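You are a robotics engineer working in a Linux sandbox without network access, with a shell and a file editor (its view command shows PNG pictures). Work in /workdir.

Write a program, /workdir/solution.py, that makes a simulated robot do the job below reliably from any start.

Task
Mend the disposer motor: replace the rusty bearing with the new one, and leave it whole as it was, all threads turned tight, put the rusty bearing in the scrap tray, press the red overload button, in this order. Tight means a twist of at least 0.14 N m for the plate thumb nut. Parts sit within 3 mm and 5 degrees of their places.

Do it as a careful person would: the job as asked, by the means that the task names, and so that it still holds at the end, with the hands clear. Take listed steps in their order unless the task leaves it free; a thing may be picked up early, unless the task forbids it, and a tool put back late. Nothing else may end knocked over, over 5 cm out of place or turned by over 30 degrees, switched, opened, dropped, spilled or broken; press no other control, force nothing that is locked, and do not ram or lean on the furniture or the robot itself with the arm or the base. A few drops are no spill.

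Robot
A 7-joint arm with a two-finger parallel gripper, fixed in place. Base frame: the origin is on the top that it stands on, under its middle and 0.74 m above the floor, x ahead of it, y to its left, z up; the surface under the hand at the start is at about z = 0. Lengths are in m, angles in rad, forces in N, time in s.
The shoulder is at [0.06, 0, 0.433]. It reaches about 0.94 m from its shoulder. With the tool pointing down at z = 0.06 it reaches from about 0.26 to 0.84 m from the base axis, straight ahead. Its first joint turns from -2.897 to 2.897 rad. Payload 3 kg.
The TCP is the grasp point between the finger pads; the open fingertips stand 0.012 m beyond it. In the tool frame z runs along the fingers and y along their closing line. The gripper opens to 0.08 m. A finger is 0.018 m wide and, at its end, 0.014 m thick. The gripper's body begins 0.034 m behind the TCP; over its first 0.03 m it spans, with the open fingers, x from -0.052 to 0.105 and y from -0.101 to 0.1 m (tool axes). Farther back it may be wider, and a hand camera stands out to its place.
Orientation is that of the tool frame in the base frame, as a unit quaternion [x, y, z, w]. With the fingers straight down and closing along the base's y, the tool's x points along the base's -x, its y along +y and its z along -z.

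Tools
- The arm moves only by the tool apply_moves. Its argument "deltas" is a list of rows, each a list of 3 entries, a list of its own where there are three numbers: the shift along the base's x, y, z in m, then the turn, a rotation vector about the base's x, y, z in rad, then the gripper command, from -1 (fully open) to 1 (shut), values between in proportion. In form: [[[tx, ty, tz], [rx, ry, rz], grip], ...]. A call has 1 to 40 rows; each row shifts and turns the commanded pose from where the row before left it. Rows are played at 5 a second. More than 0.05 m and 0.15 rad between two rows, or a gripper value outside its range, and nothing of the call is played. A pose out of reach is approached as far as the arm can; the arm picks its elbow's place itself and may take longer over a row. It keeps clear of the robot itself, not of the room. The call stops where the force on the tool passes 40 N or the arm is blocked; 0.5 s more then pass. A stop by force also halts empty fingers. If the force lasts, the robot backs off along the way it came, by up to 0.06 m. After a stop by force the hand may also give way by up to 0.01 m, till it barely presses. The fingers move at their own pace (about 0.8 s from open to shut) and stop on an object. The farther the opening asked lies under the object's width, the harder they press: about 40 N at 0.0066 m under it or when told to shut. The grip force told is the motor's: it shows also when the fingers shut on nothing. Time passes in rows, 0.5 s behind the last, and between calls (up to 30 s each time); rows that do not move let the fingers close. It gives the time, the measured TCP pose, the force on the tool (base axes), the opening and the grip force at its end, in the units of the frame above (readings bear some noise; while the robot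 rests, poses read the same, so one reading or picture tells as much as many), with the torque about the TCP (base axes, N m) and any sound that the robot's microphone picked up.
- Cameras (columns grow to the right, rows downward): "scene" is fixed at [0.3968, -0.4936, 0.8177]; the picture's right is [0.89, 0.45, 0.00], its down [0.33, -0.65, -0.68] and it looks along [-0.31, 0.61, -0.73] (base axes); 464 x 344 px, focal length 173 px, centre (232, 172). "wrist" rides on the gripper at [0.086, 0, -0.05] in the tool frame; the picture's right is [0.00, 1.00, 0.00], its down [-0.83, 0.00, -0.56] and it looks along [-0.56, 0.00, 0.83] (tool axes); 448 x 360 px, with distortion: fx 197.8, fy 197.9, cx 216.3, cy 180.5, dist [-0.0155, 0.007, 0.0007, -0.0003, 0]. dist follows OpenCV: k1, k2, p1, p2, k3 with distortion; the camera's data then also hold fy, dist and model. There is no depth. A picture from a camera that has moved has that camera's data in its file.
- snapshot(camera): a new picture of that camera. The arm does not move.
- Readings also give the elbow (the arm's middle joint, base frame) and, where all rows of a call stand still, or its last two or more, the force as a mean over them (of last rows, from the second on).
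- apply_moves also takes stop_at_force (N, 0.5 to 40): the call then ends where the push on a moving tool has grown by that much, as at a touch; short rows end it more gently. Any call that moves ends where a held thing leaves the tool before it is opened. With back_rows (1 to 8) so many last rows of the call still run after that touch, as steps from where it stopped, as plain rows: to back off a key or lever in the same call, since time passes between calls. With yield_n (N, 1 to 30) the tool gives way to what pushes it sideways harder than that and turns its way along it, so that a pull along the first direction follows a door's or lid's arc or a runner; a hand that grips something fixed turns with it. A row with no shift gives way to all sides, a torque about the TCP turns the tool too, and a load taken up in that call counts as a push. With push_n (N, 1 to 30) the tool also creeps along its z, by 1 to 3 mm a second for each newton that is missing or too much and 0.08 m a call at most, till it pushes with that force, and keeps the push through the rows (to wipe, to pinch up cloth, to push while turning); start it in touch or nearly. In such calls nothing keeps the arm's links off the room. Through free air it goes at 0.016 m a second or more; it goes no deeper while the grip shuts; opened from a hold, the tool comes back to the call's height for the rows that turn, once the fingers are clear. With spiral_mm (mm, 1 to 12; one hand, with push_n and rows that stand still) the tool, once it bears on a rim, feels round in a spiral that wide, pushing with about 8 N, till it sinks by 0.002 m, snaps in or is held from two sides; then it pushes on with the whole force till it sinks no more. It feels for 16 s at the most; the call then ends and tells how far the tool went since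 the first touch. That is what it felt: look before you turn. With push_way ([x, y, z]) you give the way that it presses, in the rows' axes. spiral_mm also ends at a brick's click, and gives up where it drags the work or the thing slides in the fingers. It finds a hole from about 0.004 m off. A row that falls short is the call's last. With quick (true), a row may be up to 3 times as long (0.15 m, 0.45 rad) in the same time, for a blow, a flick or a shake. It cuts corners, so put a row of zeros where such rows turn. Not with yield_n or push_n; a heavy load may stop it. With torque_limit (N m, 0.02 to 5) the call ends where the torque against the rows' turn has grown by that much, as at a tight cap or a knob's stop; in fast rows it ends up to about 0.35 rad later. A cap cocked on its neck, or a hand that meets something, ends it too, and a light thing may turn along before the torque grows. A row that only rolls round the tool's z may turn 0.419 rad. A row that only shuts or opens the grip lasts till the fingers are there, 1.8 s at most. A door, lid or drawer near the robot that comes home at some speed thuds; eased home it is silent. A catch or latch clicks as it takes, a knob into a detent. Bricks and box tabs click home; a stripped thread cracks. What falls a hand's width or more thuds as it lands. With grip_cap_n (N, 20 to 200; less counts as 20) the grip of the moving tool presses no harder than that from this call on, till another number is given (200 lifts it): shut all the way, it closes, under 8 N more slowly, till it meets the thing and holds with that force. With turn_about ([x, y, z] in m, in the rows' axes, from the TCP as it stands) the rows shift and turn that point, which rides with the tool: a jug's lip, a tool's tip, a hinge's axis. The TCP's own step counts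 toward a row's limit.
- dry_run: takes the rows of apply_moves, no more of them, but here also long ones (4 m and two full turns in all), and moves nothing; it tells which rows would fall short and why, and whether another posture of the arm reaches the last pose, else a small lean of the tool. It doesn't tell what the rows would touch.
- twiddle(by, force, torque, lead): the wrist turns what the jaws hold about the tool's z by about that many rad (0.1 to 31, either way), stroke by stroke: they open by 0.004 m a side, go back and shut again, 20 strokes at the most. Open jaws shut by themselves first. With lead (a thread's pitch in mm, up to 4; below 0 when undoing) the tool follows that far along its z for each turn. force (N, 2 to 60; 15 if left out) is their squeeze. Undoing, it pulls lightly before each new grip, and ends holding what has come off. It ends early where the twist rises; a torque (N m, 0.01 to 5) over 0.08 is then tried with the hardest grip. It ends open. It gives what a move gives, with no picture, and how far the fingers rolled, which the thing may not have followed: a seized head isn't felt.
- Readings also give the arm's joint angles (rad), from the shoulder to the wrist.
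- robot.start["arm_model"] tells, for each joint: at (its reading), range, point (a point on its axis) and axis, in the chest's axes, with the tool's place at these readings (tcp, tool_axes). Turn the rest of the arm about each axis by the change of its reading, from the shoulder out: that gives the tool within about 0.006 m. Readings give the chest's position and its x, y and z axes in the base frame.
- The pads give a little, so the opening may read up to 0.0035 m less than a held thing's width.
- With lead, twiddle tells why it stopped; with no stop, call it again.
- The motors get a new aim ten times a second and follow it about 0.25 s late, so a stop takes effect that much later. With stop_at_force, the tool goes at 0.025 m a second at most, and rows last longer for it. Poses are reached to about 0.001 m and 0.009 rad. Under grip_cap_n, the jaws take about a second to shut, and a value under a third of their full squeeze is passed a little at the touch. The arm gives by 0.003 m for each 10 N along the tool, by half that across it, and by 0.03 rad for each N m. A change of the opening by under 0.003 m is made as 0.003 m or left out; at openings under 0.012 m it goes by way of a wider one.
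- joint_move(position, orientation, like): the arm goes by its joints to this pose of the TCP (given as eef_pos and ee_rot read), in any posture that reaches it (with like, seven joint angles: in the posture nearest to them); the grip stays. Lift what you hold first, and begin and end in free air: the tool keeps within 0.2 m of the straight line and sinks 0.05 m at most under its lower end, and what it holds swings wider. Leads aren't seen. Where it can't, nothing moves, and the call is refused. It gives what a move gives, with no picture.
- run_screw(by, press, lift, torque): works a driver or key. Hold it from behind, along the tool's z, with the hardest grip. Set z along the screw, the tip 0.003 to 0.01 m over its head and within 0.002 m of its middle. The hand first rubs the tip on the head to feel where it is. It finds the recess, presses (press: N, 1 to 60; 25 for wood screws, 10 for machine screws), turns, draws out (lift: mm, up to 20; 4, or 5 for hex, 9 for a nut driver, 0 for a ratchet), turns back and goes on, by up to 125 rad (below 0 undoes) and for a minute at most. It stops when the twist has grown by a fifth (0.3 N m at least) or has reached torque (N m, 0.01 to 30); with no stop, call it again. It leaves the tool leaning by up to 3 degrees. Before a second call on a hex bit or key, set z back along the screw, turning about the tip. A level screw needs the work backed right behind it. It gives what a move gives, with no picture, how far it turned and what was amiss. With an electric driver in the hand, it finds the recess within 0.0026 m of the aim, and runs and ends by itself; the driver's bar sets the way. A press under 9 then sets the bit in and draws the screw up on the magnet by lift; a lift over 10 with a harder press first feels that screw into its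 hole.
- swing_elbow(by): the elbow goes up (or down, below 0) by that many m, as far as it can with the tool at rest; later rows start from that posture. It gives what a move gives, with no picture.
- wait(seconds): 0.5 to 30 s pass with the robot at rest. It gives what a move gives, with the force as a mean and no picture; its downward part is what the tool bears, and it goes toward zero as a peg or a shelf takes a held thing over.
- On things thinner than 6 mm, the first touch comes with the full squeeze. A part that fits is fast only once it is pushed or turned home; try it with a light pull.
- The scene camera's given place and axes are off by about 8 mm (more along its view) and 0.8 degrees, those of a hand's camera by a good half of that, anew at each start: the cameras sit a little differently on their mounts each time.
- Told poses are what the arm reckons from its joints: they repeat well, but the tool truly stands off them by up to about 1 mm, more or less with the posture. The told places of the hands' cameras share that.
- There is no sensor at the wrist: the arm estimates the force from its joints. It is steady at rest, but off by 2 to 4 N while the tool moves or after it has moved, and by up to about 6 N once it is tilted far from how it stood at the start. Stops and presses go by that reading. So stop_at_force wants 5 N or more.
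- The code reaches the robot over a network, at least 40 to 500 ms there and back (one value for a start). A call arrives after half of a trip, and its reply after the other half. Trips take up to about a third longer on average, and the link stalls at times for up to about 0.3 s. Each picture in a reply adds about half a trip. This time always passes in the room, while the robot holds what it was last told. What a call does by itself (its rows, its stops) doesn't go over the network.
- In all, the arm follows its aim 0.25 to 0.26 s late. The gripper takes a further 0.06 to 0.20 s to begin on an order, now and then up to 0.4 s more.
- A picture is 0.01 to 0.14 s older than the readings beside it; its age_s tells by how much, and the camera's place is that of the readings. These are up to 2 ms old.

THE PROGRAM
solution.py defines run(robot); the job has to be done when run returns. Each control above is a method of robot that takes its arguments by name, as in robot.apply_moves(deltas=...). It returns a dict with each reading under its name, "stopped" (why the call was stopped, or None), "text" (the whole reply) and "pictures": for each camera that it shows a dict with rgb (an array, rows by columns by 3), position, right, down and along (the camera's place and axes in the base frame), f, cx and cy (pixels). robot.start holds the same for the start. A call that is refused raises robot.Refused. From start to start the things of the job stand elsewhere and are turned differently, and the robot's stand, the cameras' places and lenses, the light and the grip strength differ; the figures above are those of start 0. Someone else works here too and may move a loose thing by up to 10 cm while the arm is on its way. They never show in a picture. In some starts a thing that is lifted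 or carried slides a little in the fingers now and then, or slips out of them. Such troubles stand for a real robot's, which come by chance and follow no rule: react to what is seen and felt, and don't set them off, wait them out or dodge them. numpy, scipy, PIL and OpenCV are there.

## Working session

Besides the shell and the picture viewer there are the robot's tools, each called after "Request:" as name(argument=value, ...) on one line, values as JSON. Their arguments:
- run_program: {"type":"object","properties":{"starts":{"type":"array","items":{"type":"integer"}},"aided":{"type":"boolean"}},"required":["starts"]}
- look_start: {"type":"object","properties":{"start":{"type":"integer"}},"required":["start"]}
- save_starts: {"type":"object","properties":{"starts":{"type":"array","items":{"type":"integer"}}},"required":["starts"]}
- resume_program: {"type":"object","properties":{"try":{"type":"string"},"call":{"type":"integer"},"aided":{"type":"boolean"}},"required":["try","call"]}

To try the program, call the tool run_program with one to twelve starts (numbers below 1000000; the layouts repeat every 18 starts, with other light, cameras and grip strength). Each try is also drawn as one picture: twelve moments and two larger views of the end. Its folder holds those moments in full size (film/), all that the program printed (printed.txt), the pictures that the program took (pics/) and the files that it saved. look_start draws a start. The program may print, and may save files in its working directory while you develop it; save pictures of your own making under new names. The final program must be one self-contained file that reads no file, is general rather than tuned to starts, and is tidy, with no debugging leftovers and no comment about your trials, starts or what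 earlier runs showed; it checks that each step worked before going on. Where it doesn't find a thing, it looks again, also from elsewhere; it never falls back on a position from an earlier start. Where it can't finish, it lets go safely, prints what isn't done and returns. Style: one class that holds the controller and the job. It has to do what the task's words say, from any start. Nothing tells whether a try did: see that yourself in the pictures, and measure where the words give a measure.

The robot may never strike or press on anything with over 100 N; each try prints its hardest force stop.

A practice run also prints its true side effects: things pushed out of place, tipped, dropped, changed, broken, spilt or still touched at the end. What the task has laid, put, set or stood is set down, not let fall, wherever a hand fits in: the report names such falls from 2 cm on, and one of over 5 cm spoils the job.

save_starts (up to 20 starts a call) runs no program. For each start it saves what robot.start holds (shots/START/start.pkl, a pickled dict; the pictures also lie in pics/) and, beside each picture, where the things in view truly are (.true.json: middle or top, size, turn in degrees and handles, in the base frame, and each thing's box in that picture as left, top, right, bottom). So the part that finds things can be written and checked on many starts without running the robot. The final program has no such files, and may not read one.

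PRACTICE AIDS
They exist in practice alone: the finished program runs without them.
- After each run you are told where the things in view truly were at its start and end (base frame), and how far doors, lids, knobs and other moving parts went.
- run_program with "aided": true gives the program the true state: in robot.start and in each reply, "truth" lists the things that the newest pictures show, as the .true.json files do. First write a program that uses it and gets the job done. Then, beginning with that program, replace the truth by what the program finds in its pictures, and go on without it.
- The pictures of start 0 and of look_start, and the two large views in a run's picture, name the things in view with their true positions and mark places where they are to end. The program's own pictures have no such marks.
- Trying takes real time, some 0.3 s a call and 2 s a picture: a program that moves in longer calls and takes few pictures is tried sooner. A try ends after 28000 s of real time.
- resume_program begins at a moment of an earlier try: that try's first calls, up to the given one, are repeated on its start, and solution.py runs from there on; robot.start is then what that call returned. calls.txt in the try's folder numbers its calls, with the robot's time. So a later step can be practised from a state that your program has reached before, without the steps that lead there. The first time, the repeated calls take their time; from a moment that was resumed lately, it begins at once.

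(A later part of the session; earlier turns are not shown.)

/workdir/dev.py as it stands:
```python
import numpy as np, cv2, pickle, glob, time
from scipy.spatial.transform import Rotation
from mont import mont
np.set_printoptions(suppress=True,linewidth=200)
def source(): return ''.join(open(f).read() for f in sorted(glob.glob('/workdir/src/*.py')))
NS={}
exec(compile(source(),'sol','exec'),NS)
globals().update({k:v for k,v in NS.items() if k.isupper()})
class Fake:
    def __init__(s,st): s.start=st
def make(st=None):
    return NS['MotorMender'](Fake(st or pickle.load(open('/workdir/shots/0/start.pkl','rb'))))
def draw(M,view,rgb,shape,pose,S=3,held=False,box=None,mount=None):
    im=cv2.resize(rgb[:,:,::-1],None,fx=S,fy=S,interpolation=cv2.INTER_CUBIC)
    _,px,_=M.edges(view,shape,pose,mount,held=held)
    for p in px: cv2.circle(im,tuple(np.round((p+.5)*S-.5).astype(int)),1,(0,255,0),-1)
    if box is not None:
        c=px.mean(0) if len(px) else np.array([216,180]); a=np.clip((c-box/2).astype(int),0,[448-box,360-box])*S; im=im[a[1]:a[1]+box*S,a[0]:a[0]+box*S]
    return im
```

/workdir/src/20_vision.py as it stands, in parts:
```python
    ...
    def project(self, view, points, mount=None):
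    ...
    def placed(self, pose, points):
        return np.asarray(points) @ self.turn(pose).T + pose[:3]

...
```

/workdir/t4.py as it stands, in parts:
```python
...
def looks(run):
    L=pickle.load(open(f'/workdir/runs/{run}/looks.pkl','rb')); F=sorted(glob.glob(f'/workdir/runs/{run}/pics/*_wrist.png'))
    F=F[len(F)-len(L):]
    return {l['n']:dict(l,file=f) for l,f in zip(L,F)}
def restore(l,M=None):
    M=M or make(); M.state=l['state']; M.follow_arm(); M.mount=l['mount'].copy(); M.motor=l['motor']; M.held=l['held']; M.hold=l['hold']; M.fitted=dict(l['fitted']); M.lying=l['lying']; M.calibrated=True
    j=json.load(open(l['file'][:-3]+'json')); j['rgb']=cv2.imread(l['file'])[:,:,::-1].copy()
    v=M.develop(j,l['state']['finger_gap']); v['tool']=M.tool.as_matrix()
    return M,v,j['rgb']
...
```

```bash
cd /workdir; cat src/35_lost.py src/40_hold.py
```

```text
    # ------------------------------------------------------------------ parts that lie askew

    @staticmethod
    def unit(vectors):
        return vectors / (np.linalg.norm(vectors, axis=-1, keepdims=True) + 1e-9)

    def evidence(self, view, colour, blur):
        """Per pixel: the direction of the edge there as a doubled angle, its strength, and the colour's match."""
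        gy, gx = np.gradient(view["lab"], axis=(0, 1))
        energy = (gx * gx + gy * gy).sum(-1) + 2.0 ** 2
        layers = [(gx * gx - gy * gy).sum(-1) / energy, 2 * (gx * gy).sum(-1) / energy, self.tint(view, colour)]
        sight = self.in_sight(view, np.moveaxis(np.indices(energy.shape)[::-1], 0, -1))
        return cv2.GaussianBlur(np.dstack(layers).astype(np.float32) * sight[..., None], (0, 0), blur)

    def ring_scores(self, view, evidence, shape, centres, axes, count):
        """How well a ring with each of these centres and axes explains the view's edges and colours."""
        half = shape["height"] / 2
        rings = np.array([c[2:] for c in shape["circles"] if c[:2] == (0, 0)]) - (half, 0)
        angle = (np.arange(count) + 0.5) * 2 * np.pi / count
        around = np.column_stack([np.cos(angle), np.sin(angle), 0 * angle])
        points, tangents = [], []
        for z, radius in rings:
            covered = any(abs(r - radius) < 0.001 and above > z + 0.004 for above, r in rings)
            shown = around[: count // 2 if covered else count]
            points += [radius * shown + (0, 0, z)]
            tangents += [np.cross((0, 0, radius), shown) * 2 * np.pi / count]
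            if covered:
                points += [np.array([(side * radius, 0, z + k * half / 2) for side in (-1, 1) for k in (1, 3)])]
                tangents += [np.tile((0, 0, half), (4, 1))]
        points, tangents = np.vstack(points), np.vstack(tangents)
        sight = self.unit(self.camera(view)[0] - centres)
        up = axes * np.sign((axes * sight).sum(1, keepdims=True))
        across = self.unit(np.cross(sight, up))
        frames = np.stack([across, np.cross(up, across), up], 1)
        pixels = self.project(view, centres[:, None] + points @ frames)
        along = self.project(view, centres[:, None] + (points + tangents) @ frames) - pixels
        found = self.sample(evidence, pixels)
        u, v = along[..., 0], along[..., 1]
        length = np.hypot(u, v) + 1e-6
        edge = (((v * v - u * u) * found[..., 0] - 2 * u * v * found[..., 1]) / length).sum(1) / length.sum(1)
        if shape.get("keyed"):
            return edge
        spot = shape["spots"][0][3] * around + (0, 0, half)
        wall = rings[0, 1] * around[1: count // 2 - 1]
        face, wall = (self.sample(evidence, self.project(view, centres[:, None] + p @ frames))[..., 2].mean(1)
                      for p in (spot, wall))
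        facing = (up * sight).sum(1)
        wall = 0.5 + 0 * wall if shape["spots"][0][4] == "blue" else wall
        return edge * (0.3 + 0.7 * (facing * face + (1 - facing) * wall))

    def locate(self, views, name, centres, axes):
        """The best-fitting pose of a part, searched from these centres and axes, and its score."""
        shape = PARTS[name]
        chance = np.random.default_rng(0)

        def scores(layers, centres, axes, count):
            return np.mean([np.concatenate([
                self.ring_scores(view, layer, shape, centres[k: k + 4000], axes[k: k + 4000], count)
                for k in range(0, len(centres), 4000)]) for view, layer in zip(views, layers)], 0)

        colour = shape["spots"][0][4]
        coarse, fine = ([self.evidence(view, colour, blur) for view in views] for blur in (1.3, 0.6))
        best = np.argsort(-scores(coarse, centres, axes, 12))[:150]
        centres, axes = centres[best], axes[best]
        tilting = 0.004 / shape["circles"][0][3]
        for spread, kept in ((1.0, 100), (0.7, 60), (0.5, 40), (0.35, 20), (0.25, 10), (0.15, 1)):
            noise = spread * chance.normal(size=(2, len(centres), 40, 3)) * (np.arange(40) > 0)[:, None]
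            tried = centres[:, None] + 0.0015 * noise[0], self.unit(axes[:, None] + 0.6 * tilting * noise[1])
            score = scores(coarse if spread > 0.6 else fine, *(t.reshape(-1, 3) for t in tried), 24).reshape(-1, 40)
            best = np.argsort(-score.max(1))[:kept]
            centres, axes = (t[best, score[best].argmax(1)] for t in tried)
        return score.max(), centres[0], axes[0] * np.sign(axes[0, 2])

    # ------------------------------------------------------------------ taking up and setting down

    def note_hold(self, name, pose):
        """Remembers how the part at this pose sits in the hand."""
        tool = self.tool.as_matrix()
        self.held, self.hold = name, (tool.T @ (pose[:3] - self.tcp), tool.T @ self.turn(pose))

    def held_pose(self):
        tool = self.tool.as_matrix()
        axes = tool @ self.hold[1]
        tilt = np.cross((0, 0, 1), axes[:, 2])
        tilt *= np.arccos(np.clip(axes[2, 2], -1, 1)) / (np.linalg.norm(tilt) + 1e-9)
        level = Rotation.from_rotvec(-tilt).as_matrix() @ axes
        return np.r_[self.tcp + tool @ self.hold[0], np.arctan2(level[1, 0], level[0, 0]), tilt[:2]]

    def check_hold(self, view):
        """Measures how the part sits in the fingers now; tells whether it could be made out."""
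        shape, pose = PARTS[self.held], self.held_pose()
        yaw = 0.03 * shape.get("keyed", False)
        fitted, _, share = self.fit([view], shape, pose, [0.001, 0.001, 0.0002, yaw, 0.005, 0.005], held=True)
        if share < 0.5:
            pose = self.snap(view, shape, pose, (0.008, 0, 0.008), 0.001, held=True)
            slid, _, better = self.fit([view], shape, pose, [0.002, 0.001, 0.002, 3 * yaw, 0.03, 0.2], held=True)
            if better > share + 0.08:
                fitted, share = slid, better
        if share > 0.35:
            self.note_hold(self.held, fitted)
        return share > 0.35

    def carrying(self, place, yaw):
        """The stance that holds the part level at the place."""
        offset, axes = self.hold
        lean = np.arctan2(axes[0, 2], -axes[2, 2])
        lean *= abs(lean) > 0.04
        return np.r_[place - self.attitude(yaw, lean).apply(offset), yaw, lean]

    def grasping(self, name, pose, yaw, lean=0.0):
        """The stance that takes a part by its sides with the fingertips just over its underside."""
        turn = self.attitude(yaw, lean)
        lowest = turn.apply([-np.sign(lean) * FINGER_HALF_WIDTH, 0, FINGERTIP])
        on_axis = turn.apply([-lean / 0.75 * FINGER_HALF_WIDTH, 0, FINGERTIP])
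        return np.r_[pose[:2] - on_axis[:2], pose[2] + PARTS[name]["grasp"] - FINGERTIP - lowest[2], yaw, lean]

    def roomiest(self, name, stances, item=None):
        """A few unlike ones of the stances, with room for the hand and for the fingers round the part."""
        ring = np.array([self.heading(angle) for angle in np.linspace(0, 2 * np.pi, 80)])
        board = self.outline(HOUSING)[0]
        things = [self.placed(self.motor, board)[:, :2]] + ([self.tray["rim"]] if self.tray else [])
        things += [other["pose"][:2] + PARTS[other["name"]]["circles"][0][3] * ring
                   for other in self.lying if other is not item]
        things = np.vstack(things)
        fingers = (FINGER_HALF_WIDTH, (PARTS[name]["width"] + SPARE_GAP) / 2 + FINGER_THICKNESS)
        rated = []
        for stance in stances:
            offsets = (things - stance[:2]) @ np.column_stack([self.heading(stance[3] + k) for k in (0, np.pi / 2)])
            finger_room = np.linalg.norm(np.maximum(np.abs(offsets) - fingers, 0), axis=1).min()
            room = self.clearance(stance)
            tried = item and any(abs(np.sin(stance[3] - yaw)) < 0.4 for yaw in item.get("blocked", ()))
            if room > MARGIN and finger_room > 0 and not tried:
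                turning = abs(stance[3] - self.polar(stance)[1] - np.mean(WRIST_TURN))
                rated.append((min(room, 0.03) + 2 * min(finger_room, 0.008) - 0.002 * turning, stance))
        chosen = []
        for _, stance in sorted(rated, key=lambda pair: -pair[0]):
            if all(abs(stance[3] - other[3]) > 0.35 for other in chosen):
                chosen.append(stance)
        return chosen[:4]

    def grasps(self, item):
        """Stances to take a lying part, the upright ones first."""
        name, pose = item["name"], item["pose"]
        yaws = self.wrist_yaws(pose)
        if name == "plate":
            turns = [t for t in np.arange(4) * np.pi / 2 if self.wrist_yaws(self.motor, [self.motor[3] + t])]
            yaws = self.wrist_yaws(pose, pose[3] + np.array(turns))
        for lean in (0.0, -0.12, 0.25, -0.25, 0.4, 0.55, -0.4, 0.7):
            yield from self.roomiest(name, [self.grasping(name, pose, yaw, lean) for yaw in yaws], item)

    def search(self, item):
        """Looks for a part from above: where it was last seen, then all round the motor."""
        name, last = item["name"], item["pose"].copy()
        angle = self.polar(self.motor)[1]
        places = [last[:2]] + [self.motor[:2] + 0.19 * self.heading(angle + k * np.pi / 2) for k in (3, 2, 0, 1)]
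        taken = [other["pose"][:2] for other in self.lying if other is not item] + item.get("not at", [])
        for place in places:
            view = self.look_down(place, 0.29)
            for quality, pose in self.sightings(view, PARTS[name], place, 0.22, count=10):
                if quality > 0.4 and all(np.linalg.norm(pose[:2] - other) > 0.012 for other in taken):
                    item["pose"], item["blocked"] = pose, []
                    return
        raise RuntimeError(f"the {name} was not found")

    def pick(self, name):
        """Takes up a lying part, and looks for it again where it is not found."""
        item = next(item for item in self.lying if item["name"] == name)
        shape = PARTS[name]
        for _ in range(5):
            self.jaws(shape["width"] + SPARE_GAP)
            stance = self.go_down(self.grasps(item), 0.1 if name == "plate" else 0.065)
            view = self.look()
            seen = self.sightings(view, shape, item["pose"], 0.025, item["pose"][2])
            if seen:
                moved = seen[0][1] - item["pose"]
                item["pose"] = seen[0][1]
                turned = ((moved[3] + np.pi) % (2 * np.pi) - np.pi) * (name == "plate")
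                if np.linalg.norm(moved[:2]) < 0.008 and abs(turned) < 0.15:
                    self.close_on(item, view, stance[3] + turned, stance[4])
            self.rise()
            if self.held:
                return
            if not seen:
                item.setdefault("not at", []).append(item["pose"][:2])
                self.search(item)
        raise RuntimeError(f"the {name} could not be taken up")

    def close_on(self, item, view, yaw, lean):
        """Goes down round a part that the view shows, checks its place again and grips it."""
        name, shape = item["name"], PARTS[item["name"]]
        keyed = shape.get("keyed", False)
        floor = min(FLOORS, key=lambda z: abs(z - item["pose"][2]))
        pose = self.fit([view], shape, np.r_[item["pose"][:2], floor, item["pose"][3:]],
                        [0.003, 0.003, 0.001, 0.03 * keyed, 0, 0])[0]
        stance = self.grasping(name, pose, yaw, lean)
        self.go(stance + (0, 0, 0.025, 0, 0))
        views = [view, self.look()]
        pose, _, share = self.fit(views, shape, pose, [0.002, 0.002, 0.002, 0.03 * keyed, 0, 0])
        if share < 0.5:
            return
        item["pose"] = pose
        stance = self.grasping(name, pose, yaw, lean)
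        self.go(stance + (0, 0, 0.02, 0, 0))
        if self.touch(stance[2], 8) and self.tcp[2] > stance[2] + 0.003:
            item.setdefault("blocked", []).append(yaw)
            return
        self.settle()
        self.jaws(0)
        if not self.gripping(name):
            self.jaws(shape["width"] + SPARE_GAP)
            return
        self.lying = [other for other in self.lying if other is not item]
        self.note_hold(name, pose)
        self.check_hold(self.look())

    def set_down(self, places):
        """Sets the held part down at the first of the places that the arm can get to."""
        name = self.held
        stance = self.go_down((stance for place in places for stance in self.roomiest(
            name, [self.carrying(place, yaw) for yaw in self.wrist_yaws(place)])), 0.04)
        place = stance[:3] + self.attitude(*stance[3:]).apply(self.hold[0])
        self.check_hold(self.look())
        stance = self.carrying(place, stance[3])
        self.go(stance + (0, 0, 0.02, 0, 0))
        if not self.touch(stance[2] - 0.008) or self.held_pose()[2] > place[2] + 0.006:
            self.bench["room"] = np.minimum(self.bench["room"],
                                            np.linalg.norm(self.bench["points"] - place[:2], axis=1))
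            raise RuntimeError(f"the place for the {name} was not free")
        pose = self.held_pose()
        self.jaws(PARTS[name]["width"] + SPARE_GAP)
        self.lying.append({"name": name, "pose": np.r_[pose[:2], place[2], pose[3], 0, 0]})
        self.rise()

    def lay_aside(self):
        self.set_down(np.r_[spot, 0.0] for spot in self.free_spots(self.held))
```

```bash
cd /workdir; cat src/50_job.py tracer.py; cat ed.py; cat lg.sh
```

```text
    # ------------------------------------------------------------------ the job

    def seat_yaw(self, seat):
        """The hand's yaw at a seat: square to the plate's boss, or with the fingers clear of the posts."""
        if seat == "plate":
            turns = np.array([self.aim[3] - self.held_pose()[3]] if self.held else [0, np.pi])
        elif "stud" in seat:
            turns = np.array([np.pi * (seat == "near stud"), np.pi / 2, -np.pi / 2])
        else:
            turns = np.arctan2(BUTTON[1], BUTTON[0]) + np.array([0, np.pi])
        easy = self.polar(self.seat(seat))[1] + np.mean(WRIST_TURN)
        return easy + min((self.motor[3] + turns - easy + np.pi) % (2 * np.pi) - np.pi, key=abs)

    def go_over(self, seat):
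        """Goes over a seat and measures the motor's place from there; returns the view."""
        for _ in range(3):
            self.travel([*self.seat(seat)[:2], TRANSIT, self.seat_yaw(seat), 0])
            view = self.look()
            if self.held == "plate" or self.check_motor(view):
                return view
        raise RuntimeError("the motor's place could not be measured")

    def seated(self, seat, name):
        """Whether the part is seen on its seat, level and at the right height."""
        view = self.go_over(seat)
        pose = np.r_[self.seat(seat), self.motor[3], 0, 0]
        fitted, _, share = self.fit([view], PARTS[name], pose, [0.0005, 0.0005, 0.002, 0.03 * (seat == "plate"), 0, 0])
        return share > (0.25 if name == "collar" else 0.42) and np.linalg.norm(fitted[:3] - pose[:3]) < 0.002

    def stroke(self, direction, height):
        """Winds the open hand back, grips the nut at this height and turns it; returns the turn."""
        start, end = STROKE[::direction]
        self.jaws(PARTS["nut"]["width"] + 0.008)
        self.roll(start)
        self.go(self.at_height(height))
        self.jaws(0)
        if not self.gripping("nut"):
            raise RuntimeError("a thumb nut was not gripped")
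        if direction > 0:
            self.go(self.at_height(height - THREAD_PITCH))
        return self.roll(end)

    def unscrew(self):
        """Turns the nut between the fingers until a light pull lifts it; ends holding it."""
        bottom, risen = self.aim[2], 0.0
        while risen < 2 * THREAD_RUN:
            risen += self.stroke(-1, bottom + min(risen, THREAD_RUN)) / (2 * np.pi) * THREAD_PITCH
            if risen > THREAD_RUN + THREAD_PITCH and not self.touch(self.aim[2] + 0.008, 8, 0.001):
                return
        raise RuntimeError("a thumb nut did not come off")

    def tighten(self, seat):
        """Runs the nut between the fingers down, until it is twice found to bear the tightening twist."""
        bottom = self.seat(seat)[2] + PARTS["nut"]["grasp"]
        left, proofs = THREAD_RUN, 0
        while left > -THREAD_RUN:
            left -= self.stroke(1, bottom + max(left, THREAD_PITCH)) / (2 * np.pi) * THREAD_PITCH
            if left < 0:
                self.jaws(PARTS["nut"]["width"] + 0.008)
                self.roll(np.mean(STROKE) - 0.7)
                self.state = self.robot.twiddle(by=1.4, force=25, torque=TIGHT_TORQUE)
                proofs = proofs + 1 if "torque asked" in (self.state["stopped"] or "") else 0
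                place, self.gap = self.aim[:3], self.state["finger_gap"]
                self.follow_arm()
                self.go(np.r_[place, self.aim[3], 0])
                if proofs == 2:
                    return
        raise RuntimeError("a thumb nut did not get tight")

    def take_off(self, seat):
        """Takes the part off a seat and lays it aside."""
        if seat in self.fitted:
            name = self.fitted[seat]
            self.jaws(PARTS[name]["width"] + SPARE_GAP)
            self.go_over(seat)
            pose = np.r_[self.seat(seat), self.motor[3], 0, 0]
            stance = self.grasping(name, pose, self.seat_yaw(seat))
            self.go(np.r_[stance[:2], POST_TOP + FINGERTIP + 0.01, stance[3:]])
            self.settle()
            if self.touch(stance[2], 8) and self.tcp[2] > stance[2] + 0.003:
                raise RuntimeError(f"the fingers did not get down round the {name}")
            self.settle()
            if name == "nut":
                self.unscrew()
                pose[:3] = self.tcp - (0, 0, PARTS[name]["grasp"])
            self.jaws(0)
            if not self.gripping(name):
                raise RuntimeError(f"the {name} was not gripped")
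            self.note_hold(name, pose)
            del self.fitted[seat]
            if not self.glide(self.at_height(POST_TOP + FINGERTIP + 0.012), step=0.005, stop_at_force=20):
                self.fitted[seat] = name
                self.jaws(PARTS[name]["width"] + SPARE_GAP)
                raise RuntimeError(f"the {name} sticks")
            self.go(self.at_height(TRANSIT))
        if self.held:
            self.lay_aside()

    def thread_on(self, seat):
        """Lowers the held part over its post, feeling for it at a catch; returns its height over the seat."""
        def height():
            return self.held_pose()[2] - self.seat(seat)[2]

        depth = THREAD_RUN if self.held == "nut" else 0.0
        force = 6 if self.held == "nut" else 10
        self.touch(self.aim[2] - height() - 0.005, force)
        for _ in range(2):
            if height() < depth + 0.003:
                break
            self.play(self.still(3), push_n=force, spiral_mm=4)
            self.follow_arm()
            if height() > depth + 0.003:
                self.touch(self.aim[2] - height() - 0.005, force)
        return height() - depth

    def put_on(self, seat, name):
        """Fetches a part and seats it; a nut is also turned tight."""
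        if seat in self.fitted:
            self.take_off(seat)
        if self.held:
            self.lay_aside()
        if name == "plate":
            self.go_over(seat)
        self.pick(name)
        if abs(self.carrying(self.tcp, 0)[4]) > 0.1:
            self.lay_aside()
            self.pick(name)
        self.check_hold(self.go_over(seat))
        self.go(self.carrying(np.r_[self.seat(seat)[:2], POST_TOP + 0.008], self.seat_yaw(seat)))
        view = self.look()
        if name != "plate" and not self.check_motor(view):
            raise RuntimeError("the motor has moved")
        self.check_hold(view)
        self.go(self.carrying(np.r_[self.seat(seat)[:2], POST_TOP + 0.005], self.seat_yaw(seat)))
        self.settle(0.0002)
        if self.thread_on(seat) > 0.003:
            raise RuntimeError(f"the {name} did not go down onto its seat")
        self.fitted[seat] = name
        if name == "nut":
            self.tighten(seat)
        self.jaws(PARTS[name]["width"] + SPARE_GAP)
        self.go(self.at_height(TRANSIT))
        if not self.seated(seat, name):
            raise RuntimeError(f"the {name} is not seen on its seat")

    def go_over_tray(self):
        """Goes over the scrap tray and measures its place, looking round for it if it is gone."""
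        outward = self.heading(self.polar(self.motor)[1])
        last = self.tray["middle"] if self.tray else self.motor[:2] + 0.24 * outward
        sideways = 0.12 * outward[::-1] * (1, -1)
        for place, height in ((last, TRANSIT), (last, 0.33), (last + sideways, 0.33), (last - sideways, 0.33)):
            radius, angle = self.polar(place)
            self.travel([*SHOULDER + min(radius, 0.7) * self.heading(angle), height, angle, 0])
            tray = self.find_tray(self.look(), place, 0.3)
            if tray:
                self.tray = tray
                return
        raise RuntimeError("the scrap tray was not found")

    def scrap(self):
        """Sets the rusty bearing down in the scrap tray."""
        if not self.held:
            self.pick("rusty bearing")
        self.go_over_tray()
        outward = self.heading(self.polar(self.tray["middle"])[1])
        self.set_down([np.r_[self.tray["middle"] + shift * outward, TRAY_FLOOR] for shift in (0, -0.02, 0.02)])
        self.go_over_tray()
        if np.linalg.norm(self.lying[-1]["pose"][:2] - self.tray["middle"]) > 0.04:
            raise RuntimeError("the rusty bearing is not in the scrap tray")

    def press_button(self):
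        """Presses the overload button home with the end of one finger, until it clicks."""
        self.go_over("plate")
        self.jaws(0)
        button = self.placed(self.motor, BUTTON)
        place = button[:2] + FINGER_THICKNESS / 2 * self.heading(self.aim[3] + np.pi / 2)
        self.go(np.r_[place, button[2] + FINGERTIP + 0.004, self.aim[3:]])
        self.settle()
        self.touch(button[2] + FINGERTIP - BUTTON_TRAVEL - 0.002, 15, 0.001)
        clicked = "click" in self.state["text"]
        self.go(self.at_height(TRANSIT))
        if not clicked:
            raise RuntimeError("the button did not click")

    def steps(self):
        yield "find the motor and the trays", self.survey
        for seat in ("near stud", "far stud", "plate", "collar", "bearing"):
            yield f"take off the {self.fitted[seat]}", lambda seat=seat: self.take_off(seat)
        for seat, name in (("bearing", "new bearing"), ("collar", "collar"), ("plate", "plate"),
                           ("near stud", "nut"), ("far stud", "nut")):
            yield f"fit the {name}", lambda seat=seat, name=name: self.put_on(seat, name)
        yield "put the rusty bearing in the scrap tray", self.scrap
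        yield "press the overload button", self.press_button

    def recover(self):
        """Brings the hand up, and finds a part that has slipped out of it."""
        if self.held and not self.gripping(self.held):
            self.lying.append({"name": self.held, "pose": np.r_[self.tcp[:2], 0, 0, 0, 0], "lost": True})
            self.jaws(0.04)
        if self.gap == 0 and not self.held:
            self.jaws(self.state["finger_gap"] + SPARE_GAP)
        self.rise()
        self.straighten()
        for item in self.lying:
            if item.get("lost"):
                self.search(item)
                del item["lost"]

    def attempt(self, step):
        """Does a step, starting it over after a mishap; returns the last trouble if it never works."""
        trouble = None
        for _ in range(5):
            try:
                self.recover()
                step()
                return None
            except (RuntimeError, self.robot.Refused) as error:
                trouble = error
        return trouble

    def withdraw(self):
        """Lays down whatever is still held and takes the hand away."""
        if self.held:
            self.lay_aside()
        self.jaws(0.08)
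        self.go(self.at_height(0.33))

    def mend(self):
        steps = list(self.steps())
        for done, (_, step) in enumerate(steps):
            trouble = self.attempt(step)
            if trouble:
                print(f"Stopped because {trouble}. Not done:", "; ".join(label for label, _ in steps[done:]))
                break
        else:
            print("The motor is mended, the rusty bearing is scrapped and the button is pressed.")
        self.lying = [item for item in self.lying if not item.get("lost")]
        self.attempt(self.withdraw)


def run(robot):
    MotorMender(robot).mend()


# ---- development tracer
import pickle as _pk, traceback as _tb
_LOG = open("log.txt", "w"); _LOOKS = []; _DEPTH = [0]; _N = [0]; _TRUTH = [None]
def _fmt(v):
        if "lab" in v: return "view%d" % v.get("n", -1)
        if "circles" in v: return "shape"
        return "{" + ",".join(f"{k}:{_fmt(x)}" for k, x in v.items()) + "}"
    if isinstance(v, np.ndarray): return "[" + " ".join("%.4f" % x for x in v.ravel()[:9]) + "]"
    if isinstance(v, (list, tuple)): return "(" + ",".join(_fmt(x) for x in v[:6]) + ")"
    if isinstance(v, (float, np.floating)): return "%.4g" % v
    return str(v)[:160]
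def _say(*a): print(" " * _DEPTH[0] + " ".join(map(str, a)), file=_LOG, flush=True)
class _Robot:
    def __init__(s, r, m): s._r = r; s._m = m; s.start = r.start; s.Refused = r.Refused
    def __getattr__(s, name):
        def call(**k):
            r = getattr(s._r, name)(**k); _N[0] += 1
            if name == "snapshot":
                M = s._m[0]
                _LOOKS.append(dict(n=_N[0], state={a: b for a, b in M.state.items() if a not in ("pictures", "truth")}, mount=M.mount.copy(), motor=None if M.motor is None else M.motor.copy(), held=M.held, hold=M.hold, fitted=dict(M.fitted), lying=[dict(i) for i in M.lying], truth=r.get("truth")))
                tr = [(t["name"][-14:], t.get("centre"), t.get("yaw")) + ((t["tilt"],) if t.get("tilt") else ()) for t in r.get("truth") or [] if not any(w in t["name"] for w in ("leaflet", "shirt"))]
                _say(f"#{_N[0]} snap", *tr)
            elif name == "dry_run":
                _say(f"#{_N[0]} dry", r["text"][:110].replace("\n", " "))
            else:
                opt = {a: b for a, b in k.items() if a != "deltas"}
                txt = [l for l in r["text"].split("\n") if l.strip() and not l.startswith(("chest", "elbow", "joint", "clock", "eef_pos", "ee_rot", "force:", "torque:", "finger_gap", "gripper_force", "mean force", "stops so"))]
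                _say(f"#{_N[0]} {name[:5]} t={r['clock']:.0f} n={len(k.get('deltas', []))} {opt or ''} p={_fmt(np.array(r['eef_pos']))} f={np.round(r['force'], 1).tolist()} tz={r['torque'][2]:.2f} gap={r['finger_gap']} j={np.round(r['joint angles'], 1).tolist()}".replace(", ", ","), *txt)
            return r
        return call
def _wrap(name, both):
    f = getattr(MotorMender, name)
    def g(self, *a, **k):
        if both: _say(">", name, *[_fmt(x) for x in a if not hasattr(x, "__next__")])
        _DEPTH[0] += both
        try: r = f(self, *a, **k)
        except Exception as e:
            _say("!!", name, repr(e)); raise
        finally: _DEPTH[0] -= both
        if name == "look": r["n"] = _N[0]
        elif name == "fit":
            if _DEPTH[0] < 50: _say("fit", _fmt(a[0]), "d=", np.round((r[0] - a[2]) * 1000, 1).tolist(), "%.2f" % r[2])
        elif name == "check_hold": _say("< check_hold", r, np.round(self.hold[0] * 1000, 1), np.round(self.hold[1][:2, 2], 3))
        elif r is not None: _say("<", name, _fmt(r))
        return r
    setattr(MotorMender, name, g)
_sight = MotorMender.sightings
def _quiet(self, *a, **k):
    _DEPTH[0] += 50
    try: r = _sight(self, *a, **k)
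    finally: _DEPTH[0] -= 50
    _say("sightings", _fmt(a[0]), _fmt(r)); return r
MotorMender.sightings = _quiet
for _n in "survey calibrate take_off put_on pick close_on set_down search thread_on scrap press_button seated unscrew hunt right_up tighten".split():
    if hasattr(MotorMender, _n): _wrap(_n, 1)
for _n in "look fit check_hold go_down".split(): _wrap(_n, 0)
def run(robot):
    box = []
    M = MotorMender(_Robot(robot, box)); box.append(M)
    try: (globals().get("experiment") or MotorMender.mend)(M)
    except Exception as e:
        _say(_tb.format_exc()); print("EXC", repr(e)[:150])
    _say("mount", _fmt(M.mount))
    _pk.dump(_LOOKS, open("looks.pkl", "wb"))
def sub(f,*pairs):
    s=open(f).read()
    for a,b in pairs:
        assert s.count(a)==1,(f,a,s.count(a))
        s=s.replace(a,b)
    open(f,'w').write(s)
def method(f,name,new):
    """replace a whole method (up to the next def/decorator/section line at class level)"""
    import re
    s=open(f).read()
    m=re.search(r'(    @\w+\n)?    def %s\('%name,s); assert m,(f,name)
    n=re.search(r'\n(    def |    @|    # ---|def )',s[m.end():])
    end=m.end()+n.start()+1 if n else len(s)
    s=s[:m.start()]+(new.strip('\n')+'\n\n' if new.strip() else '')+('\n' if n and n.group(1)=='def ' else '')+s[end:]
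    open(f,'w').write(s)
#!/bin/bash
# lg.sh run [n last lines] [width]
awk '/Traceback/{exit} {print}' /workdir/runs/$1/log.txt | sed -e 's/apply //' -e "s/'stop_at_force'/saf/" -e 's/the force on the tool changed by as much as was asked.*/TOUCH/' -e "s/ 0.0000 0.0000/ 0 0/g" -e "s/('disposer motor'/(mot/; s/('otor end plate'/(pl/; s/('late thumb nut'/(nut/g; s/('verload button'[^)]*)//; s/('jam scrap'[^)]*)//" | tail -${2:-40} | cut -c1-${3:-220}
```

```bash
cd /workdir; cat t4.py t8.py e5.py; ls runs | tail -30; nproc
```

```text
from dev import *
import json,sys
def looks(run):
    L=pickle.load(open(f'/workdir/runs/{run}/looks.pkl','rb')); F=sorted(glob.glob(f'/workdir/runs/{run}/pics/*_wrist.png'))
    F=F[len(F)-len(L):]
    return {l['n']:dict(l,file=f) for l,f in zip(L,F)}
def restore(l,M=None):
    M=M or make(); M.state=l['state']; M.follow_arm(); M.mount=l['mount'].copy(); M.motor=l['motor']; M.held=l['held']; M.hold=l['hold']; M.fitted=dict(l['fitted']); M.lying=l['lying']; M.calibrated=True
    j=json.load(open(l['file'][:-3]+'json')); j['rgb']=cv2.imread(l['file'])[:,:,::-1].copy()
    v=M.develop(j,l['state']['finger_gap']); v['tool']=M.tool.as_matrix()
    return M,v,j['rgb']
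if __name__=='__main__':
  for run in ('011_start2','011_start3','011_start10','011_start17'):
    L=looks(run); ns=[n for n in L if not L[n]['mount'].any()]
    M,v,_=restore(L[ns[0]]); M.calibrated=False; sh=M.motor_shape()
    p=M.sightings(v,sh,M.motor,.15)[0][1]; o=[]
    for n in ns[3:8]:
        M,v,_=restore(L[n]); M.calibrated=False; M.mount[2]+=p[2]
        s=M.sightings(v,sh,M.motor,.13,count=2); o.append((round(s[0][0],2),round(s[0][1][2]*1000,1),round(s[0][1][3],3)) if s else None)
    print(run,p.round(4),o)
from t4 import *
import re
NM={'collar':'collar','rusty bearing':'rusty','plate':'end plate'}
def seeds(M,name,centre,radius,floor,rise):
    sh=PARTS[name]; R=sh['circles'][0][3]; h=sh['height']/2
    axes=[(0,0,1)]+[(np.sin(t)*np.cos(a),np.sin(t)*np.sin(a),np.cos(t)) for t,n,full in ((.5,7,2),(1.,12,2),(1.57,8,1)) for a in np.arange(n)*full*np.pi/n]
    axes=np.array(axes)
    t=np.arange(-radius,radius,.004); g=np.stack(np.meshgrid(t,t,np.arange(0,rise,.007)),-1).reshape(-1,3); g=g[np.hypot(g[:,0],g[:,1])<radius]+(*centre[:2],floor)
    low=R*np.hypot(axes[:,0],axes[:,1])+h*axes[:,2]
    c=g[:,None]+low[:,None]*(0,0,1); a=np.broadcast_to(axes,c.shape)
    return c.reshape(-1,3),a.reshape(-1,3)
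if __name__=='__main__':
  for s in (1,3,7,8,10,15,17,6,4):
    run=f'019_start{s}'; L=looks(run); txt=open(f'runs/{run}/log.txt').read().split('\n')
    for idx,l in enumerate(txt):
        m=re.search(r'R drop (collar|rusty bearing)',l)
        if not m: continue
        name=m.group(1)
        ns=[int(re.search(r'#(\d+)',x).group(1)) for x in txt[idx:idx+8] if 'snap' in x][:2]
        V=[restore(L[n]) for n in ns]; M=V[0][0]; views=[v[1] for v in V]
        t=[t for t in L[ns[1]]['truth'] if NM[name] in t['name']][0]
        c,a=seeds(M,name,M.motor,.082,.112,.04); t0=time.time()
        sc,c1,a1=M.locate(views,name,c,a)
        print(s,name,len(c),'%.1fs'%(time.time()-t0),'score %.2f'%sc,'err',((c1-t['centre'])*1000).round(),'tilt',round(np.degrees(np.arccos(a1[2]))),t.get('tilt'),flush=True)
def experiment(M):
    import random
    T=lambda: M.robot.snapshot(camera='wrist')['truth']
    rng=np.random.default_rng(int(abs(M.state['eef_pos'][0])*1e4))
    def drop(r):
        name=M.held
        a=M.polar(M.motor)[1]-1.57+rng.uniform(-.8,.8)
        p=M.motor[:2]+r*M.heading(a)
        M.go(np.r_[p,TRANSIT,M.aim[3:]])
        M.jaws(.06); M.play(M.still(6))
        _say('R drop',name,round(r,3),M.state['text'].count('thud'))
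        side=M.heading(M.polar(M.motor)[1]+np.pi/2)
        for k in (-1,1):
            M.look_down(M.motor[:2]+.045*k*side,.25)
        for t in _LOOKS[-1]['truth']:
            if any(w in t['name'] for w in ('nut','collar','rusty','end plate')):
                q=(np.array(t['centre'])-M.motor[:3])@M.turn(M.motor)
                _say('R   ',t['name'][-10:],'r=%.3f'%np.hypot(*q[:2]),q.round(3),t.get('tilt'))
    M.survey()
    M.look_down(M.motor[:2]-.24*M.heading(M.polar(M.motor)[1]),.29)
    _say('R j',np.round(M.state['joint angles'],2),M.state['elbow']); M.state=M.robot.swing_elbow(by=.2); M.follow_arm(); _say('R j',np.round(M.state['joint angles'],2),M.state['elbow'])
    M.press_button()
    _say('R j',np.round(M.state['joint angles'],2),M.state['elbow']); M.state=M.robot.swing_elbow(by=.2); M.follow_arm(); _say('R j',np.round(M.state['joint angles'],2),M.state['elbow'])
    for s in ('near stud','far stud','plate'): M.attempt(lambda:M.take_off(s))
    la=M.lay_aside
    M.lay_aside=lambda: drop(rng.uniform(0,.08))
    M.take_off('collar'); M.take_off('bearing')
    M.pick('plate'); M.go_over('plate'); drop(rng.choice([0,.005,.02,.04,.07,.1,.14]))
016_start14
016_start2
016_start6
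017_start10
017_start16
017_start3
018_start0
018_start1
018_start10
018_start11
018_start12
018_start13
018_start14
018_start16
018_start2
018_start4
018_start5
018_start6
019_start1
019_start10
019_start15
019_start17
019_start3
019_start4
019_start6
019_start7
019_start8
019_start9
020_start24
020_start6
2
```

```bash
cd /workdir; for f in runs/*/log.txt; do if grep -q "slipped" $f; then echo "== $f"; grep -B1 -m40 "slipped" $f | grep "^ *#" | cut -c1-330; fi; done; grep -ho "1[5-8][0-9]\(\.[0-9]\)\?)" runs/019_*/log.txt | sort | uniq -c | head; grep -h "^R   " runs/019_*/log.txt | grep -v None | awk '{print $2,$3,$NF}' | sort | uniq -c | sort -k2 | head -50
```

```text
== runs/011_start2/log.txt
  #53 apply t=282 n=40  p=[0.4186 0.3752 0.2157] f=[-1.1, 1.9, 0.4] tz=-0.15 gap=0.0058 heard: thud stopped in row 35: the held thing left the tool; the commanded pose is now the measured one
== runs/012_start13/log.txt
  #34 apply t=239 n=9  p=[0.4780 -0.0556 0.0544] f=[0.7, 0.1, -0.5] tz=0.00 gap=0.0064 stopped in row 9: the held thing left the tool; the commanded pose is now the measured one
== runs/017_start16/log.txt
  #106 apply t=186 n=27  p=[0.3659 0.3104 0.2145] f=[-0.4,0.3,-0.4] tz=-0.17 gap=0.0 j=[0.2,0.1,0.6,2.6,-0.2,0.4,-0.9] heard: thud stopped in row 27: the held thing left the tool; the commanded pose is now the measured one
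== runs/018_start13/log.txt
  #166 apply t=375 n=27  p=[0.4128 -0.0465 0.2158] f=[0.5,0.9,0.2] tz=-0.01 gap=0.0 j=[-0.7,-0.1,0.6,2.9,0.2,0.4,-1.2] heard: thud stopped in row 24: the held thing left the tool; the commanded pose is now the measured one
  #254 apply t=539 n=38  p=[0.1963 0.3269 0.2156] f=[-0.3,0.2,-0.6] tz=-0.16 gap=0.0 j=[-0.2,-0.4,1.5,2.8,1.0,0.7,-2.3] heard: thud stopped in row 6: the held thing left the tool; the commanded pose is now the measured one
== runs/018_start16/log.txt
  #175 apply t=339 n=9  p=[0.3343 0.2459 0.0800] f=[0.0,-1.0,0.3] tz=0.02 gap=0.0 j=[0.2,0.5,0.3,2.6,-1.3,0.2,0.1] heard: thud stopped in row 7: the held thing left the tool; the commanded pose is now the measured one
  #213 apply t=396 n=15  p=[0.2487 0.3683 0.2156] f=[-0.9,-0.2,-1.1] tz=-0.09 gap=0.0 j=[0.4,0.1,0.7,2.7,-0.1,0.4,-1.4] stopped in row 5: the held thing left the tool; the commanded pose is now the measured one
== runs/019_start9/log.txt
  #103 apply t=200 n=29  p=[0.3430 -0.1945 0.2154] f=[-0.5,0.4,-0.6] tz=0.10 gap=0.0 j=[-1.2,-0.1,0.7,2.9,0.2,0.4,-2.1] stopped in row 14: the held thing left the tool; the commanded pose is now the measured one
      4 150)
      7 161.0)
     11 162.0)
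      3 165.0)
      3 180)
      1 183)
      3 185)
      4 end plate 0
      1 end plate 7
      1 end plate 8
      1 nze collar 0
      1 nze collar 180
      2 nze collar 90
     10 thumb nut 0
      1 ty bearing 0
      1 ty bearing 150
      1 ty bearing 60
```

```bash
cd /workdir; cat > t10.py <<'E'
from t4 import *
L=looks('018_start0')
ns=[n for n in L if 'plate' not in L[n]['fitted'] and 'bearing' not in L[n]['fitted']]
print([(n,L[n]['held'],np.round(L[n]['state']['eef_pos'],3).tolist()) for n in ns])
L2=looks('019_start3'); ns2=sorted(L2)[-7:]; print(ns2)
ims=[]
for l in (L2[ns2[1]],L2[ns2[2]]):
    M,v,rgb=restore(l)
    im=cv2.resize(rgb,None,fx=3,fy=3,interpolation=cv2.INTER_CUBIC)
    for (x,y,z,r) in [(0,0,.126,.012),(0,0,.1305,.04),(0,0,.1305,.056),(.069,0,.15,.006),(-.069,0,.15,.006),(.03,-.052,.15,.013)]:
        a=np.linspace(0,6.28,24); P=M.project(v,M.placed(M.motor,np.c_[x+r*np.cos(a),y+r*np.sin(a),z+0*a]))
        for p in P: cv2.circle(im,tuple(((p+.5)*3).astype(int)),1,(0,255,0),-1)
    c=(M.project(v,M.placed(M.motor,[0,0,.14]))*3).astype(int)
    im=cv2.copyMakeBorder(im,380,380,380,380,cv2.BORDER_CONSTANT)
    ims.append(im[c[1]:c[1]+760,c[0]:c[0]+760])
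cv2.imwrite('/tmp/a.png',np.hstack(ims)[:,:,::-1])
E
python3 t10.py
```

```text
[(235, 'rusty bearing', [0.57, -0.075, 0.054]), (246, None, [0.239, 0.135, 0.082]), (248, None, [0.244, 0.137, 0.044]), (253, 'new bearing', [0.245, 0.137, 0.018]), (256, 'new bearing', [0.483, 0.182, 0.214]), (258, 'new bearing', [0.483, 0.182, 0.187])]
[250, 256, 258, 264, 267, 272, 274]Traceback (most recent call last):
  File "/workdir/t10.py", line 16, in <module>
    cv2.imwrite('/tmp/a.png',np.hstack(ims)[:,:,::-1])
                             ~~~~~~~~~^^^^^
    return _nx.concatenate(arrs, 1, dtype=dtype, casting=casting)
           ~~~~~~~~~~~~~~~^^^^^^^^^^^^^^^^^^^^^^^^^^^^^^^^^^^^^^^
ValueError: all the input array dimensions except for the concatenation axis must match exactly, but along dimension 0, the array at index 0 has size 560 and the array at index 1 has size 0
```

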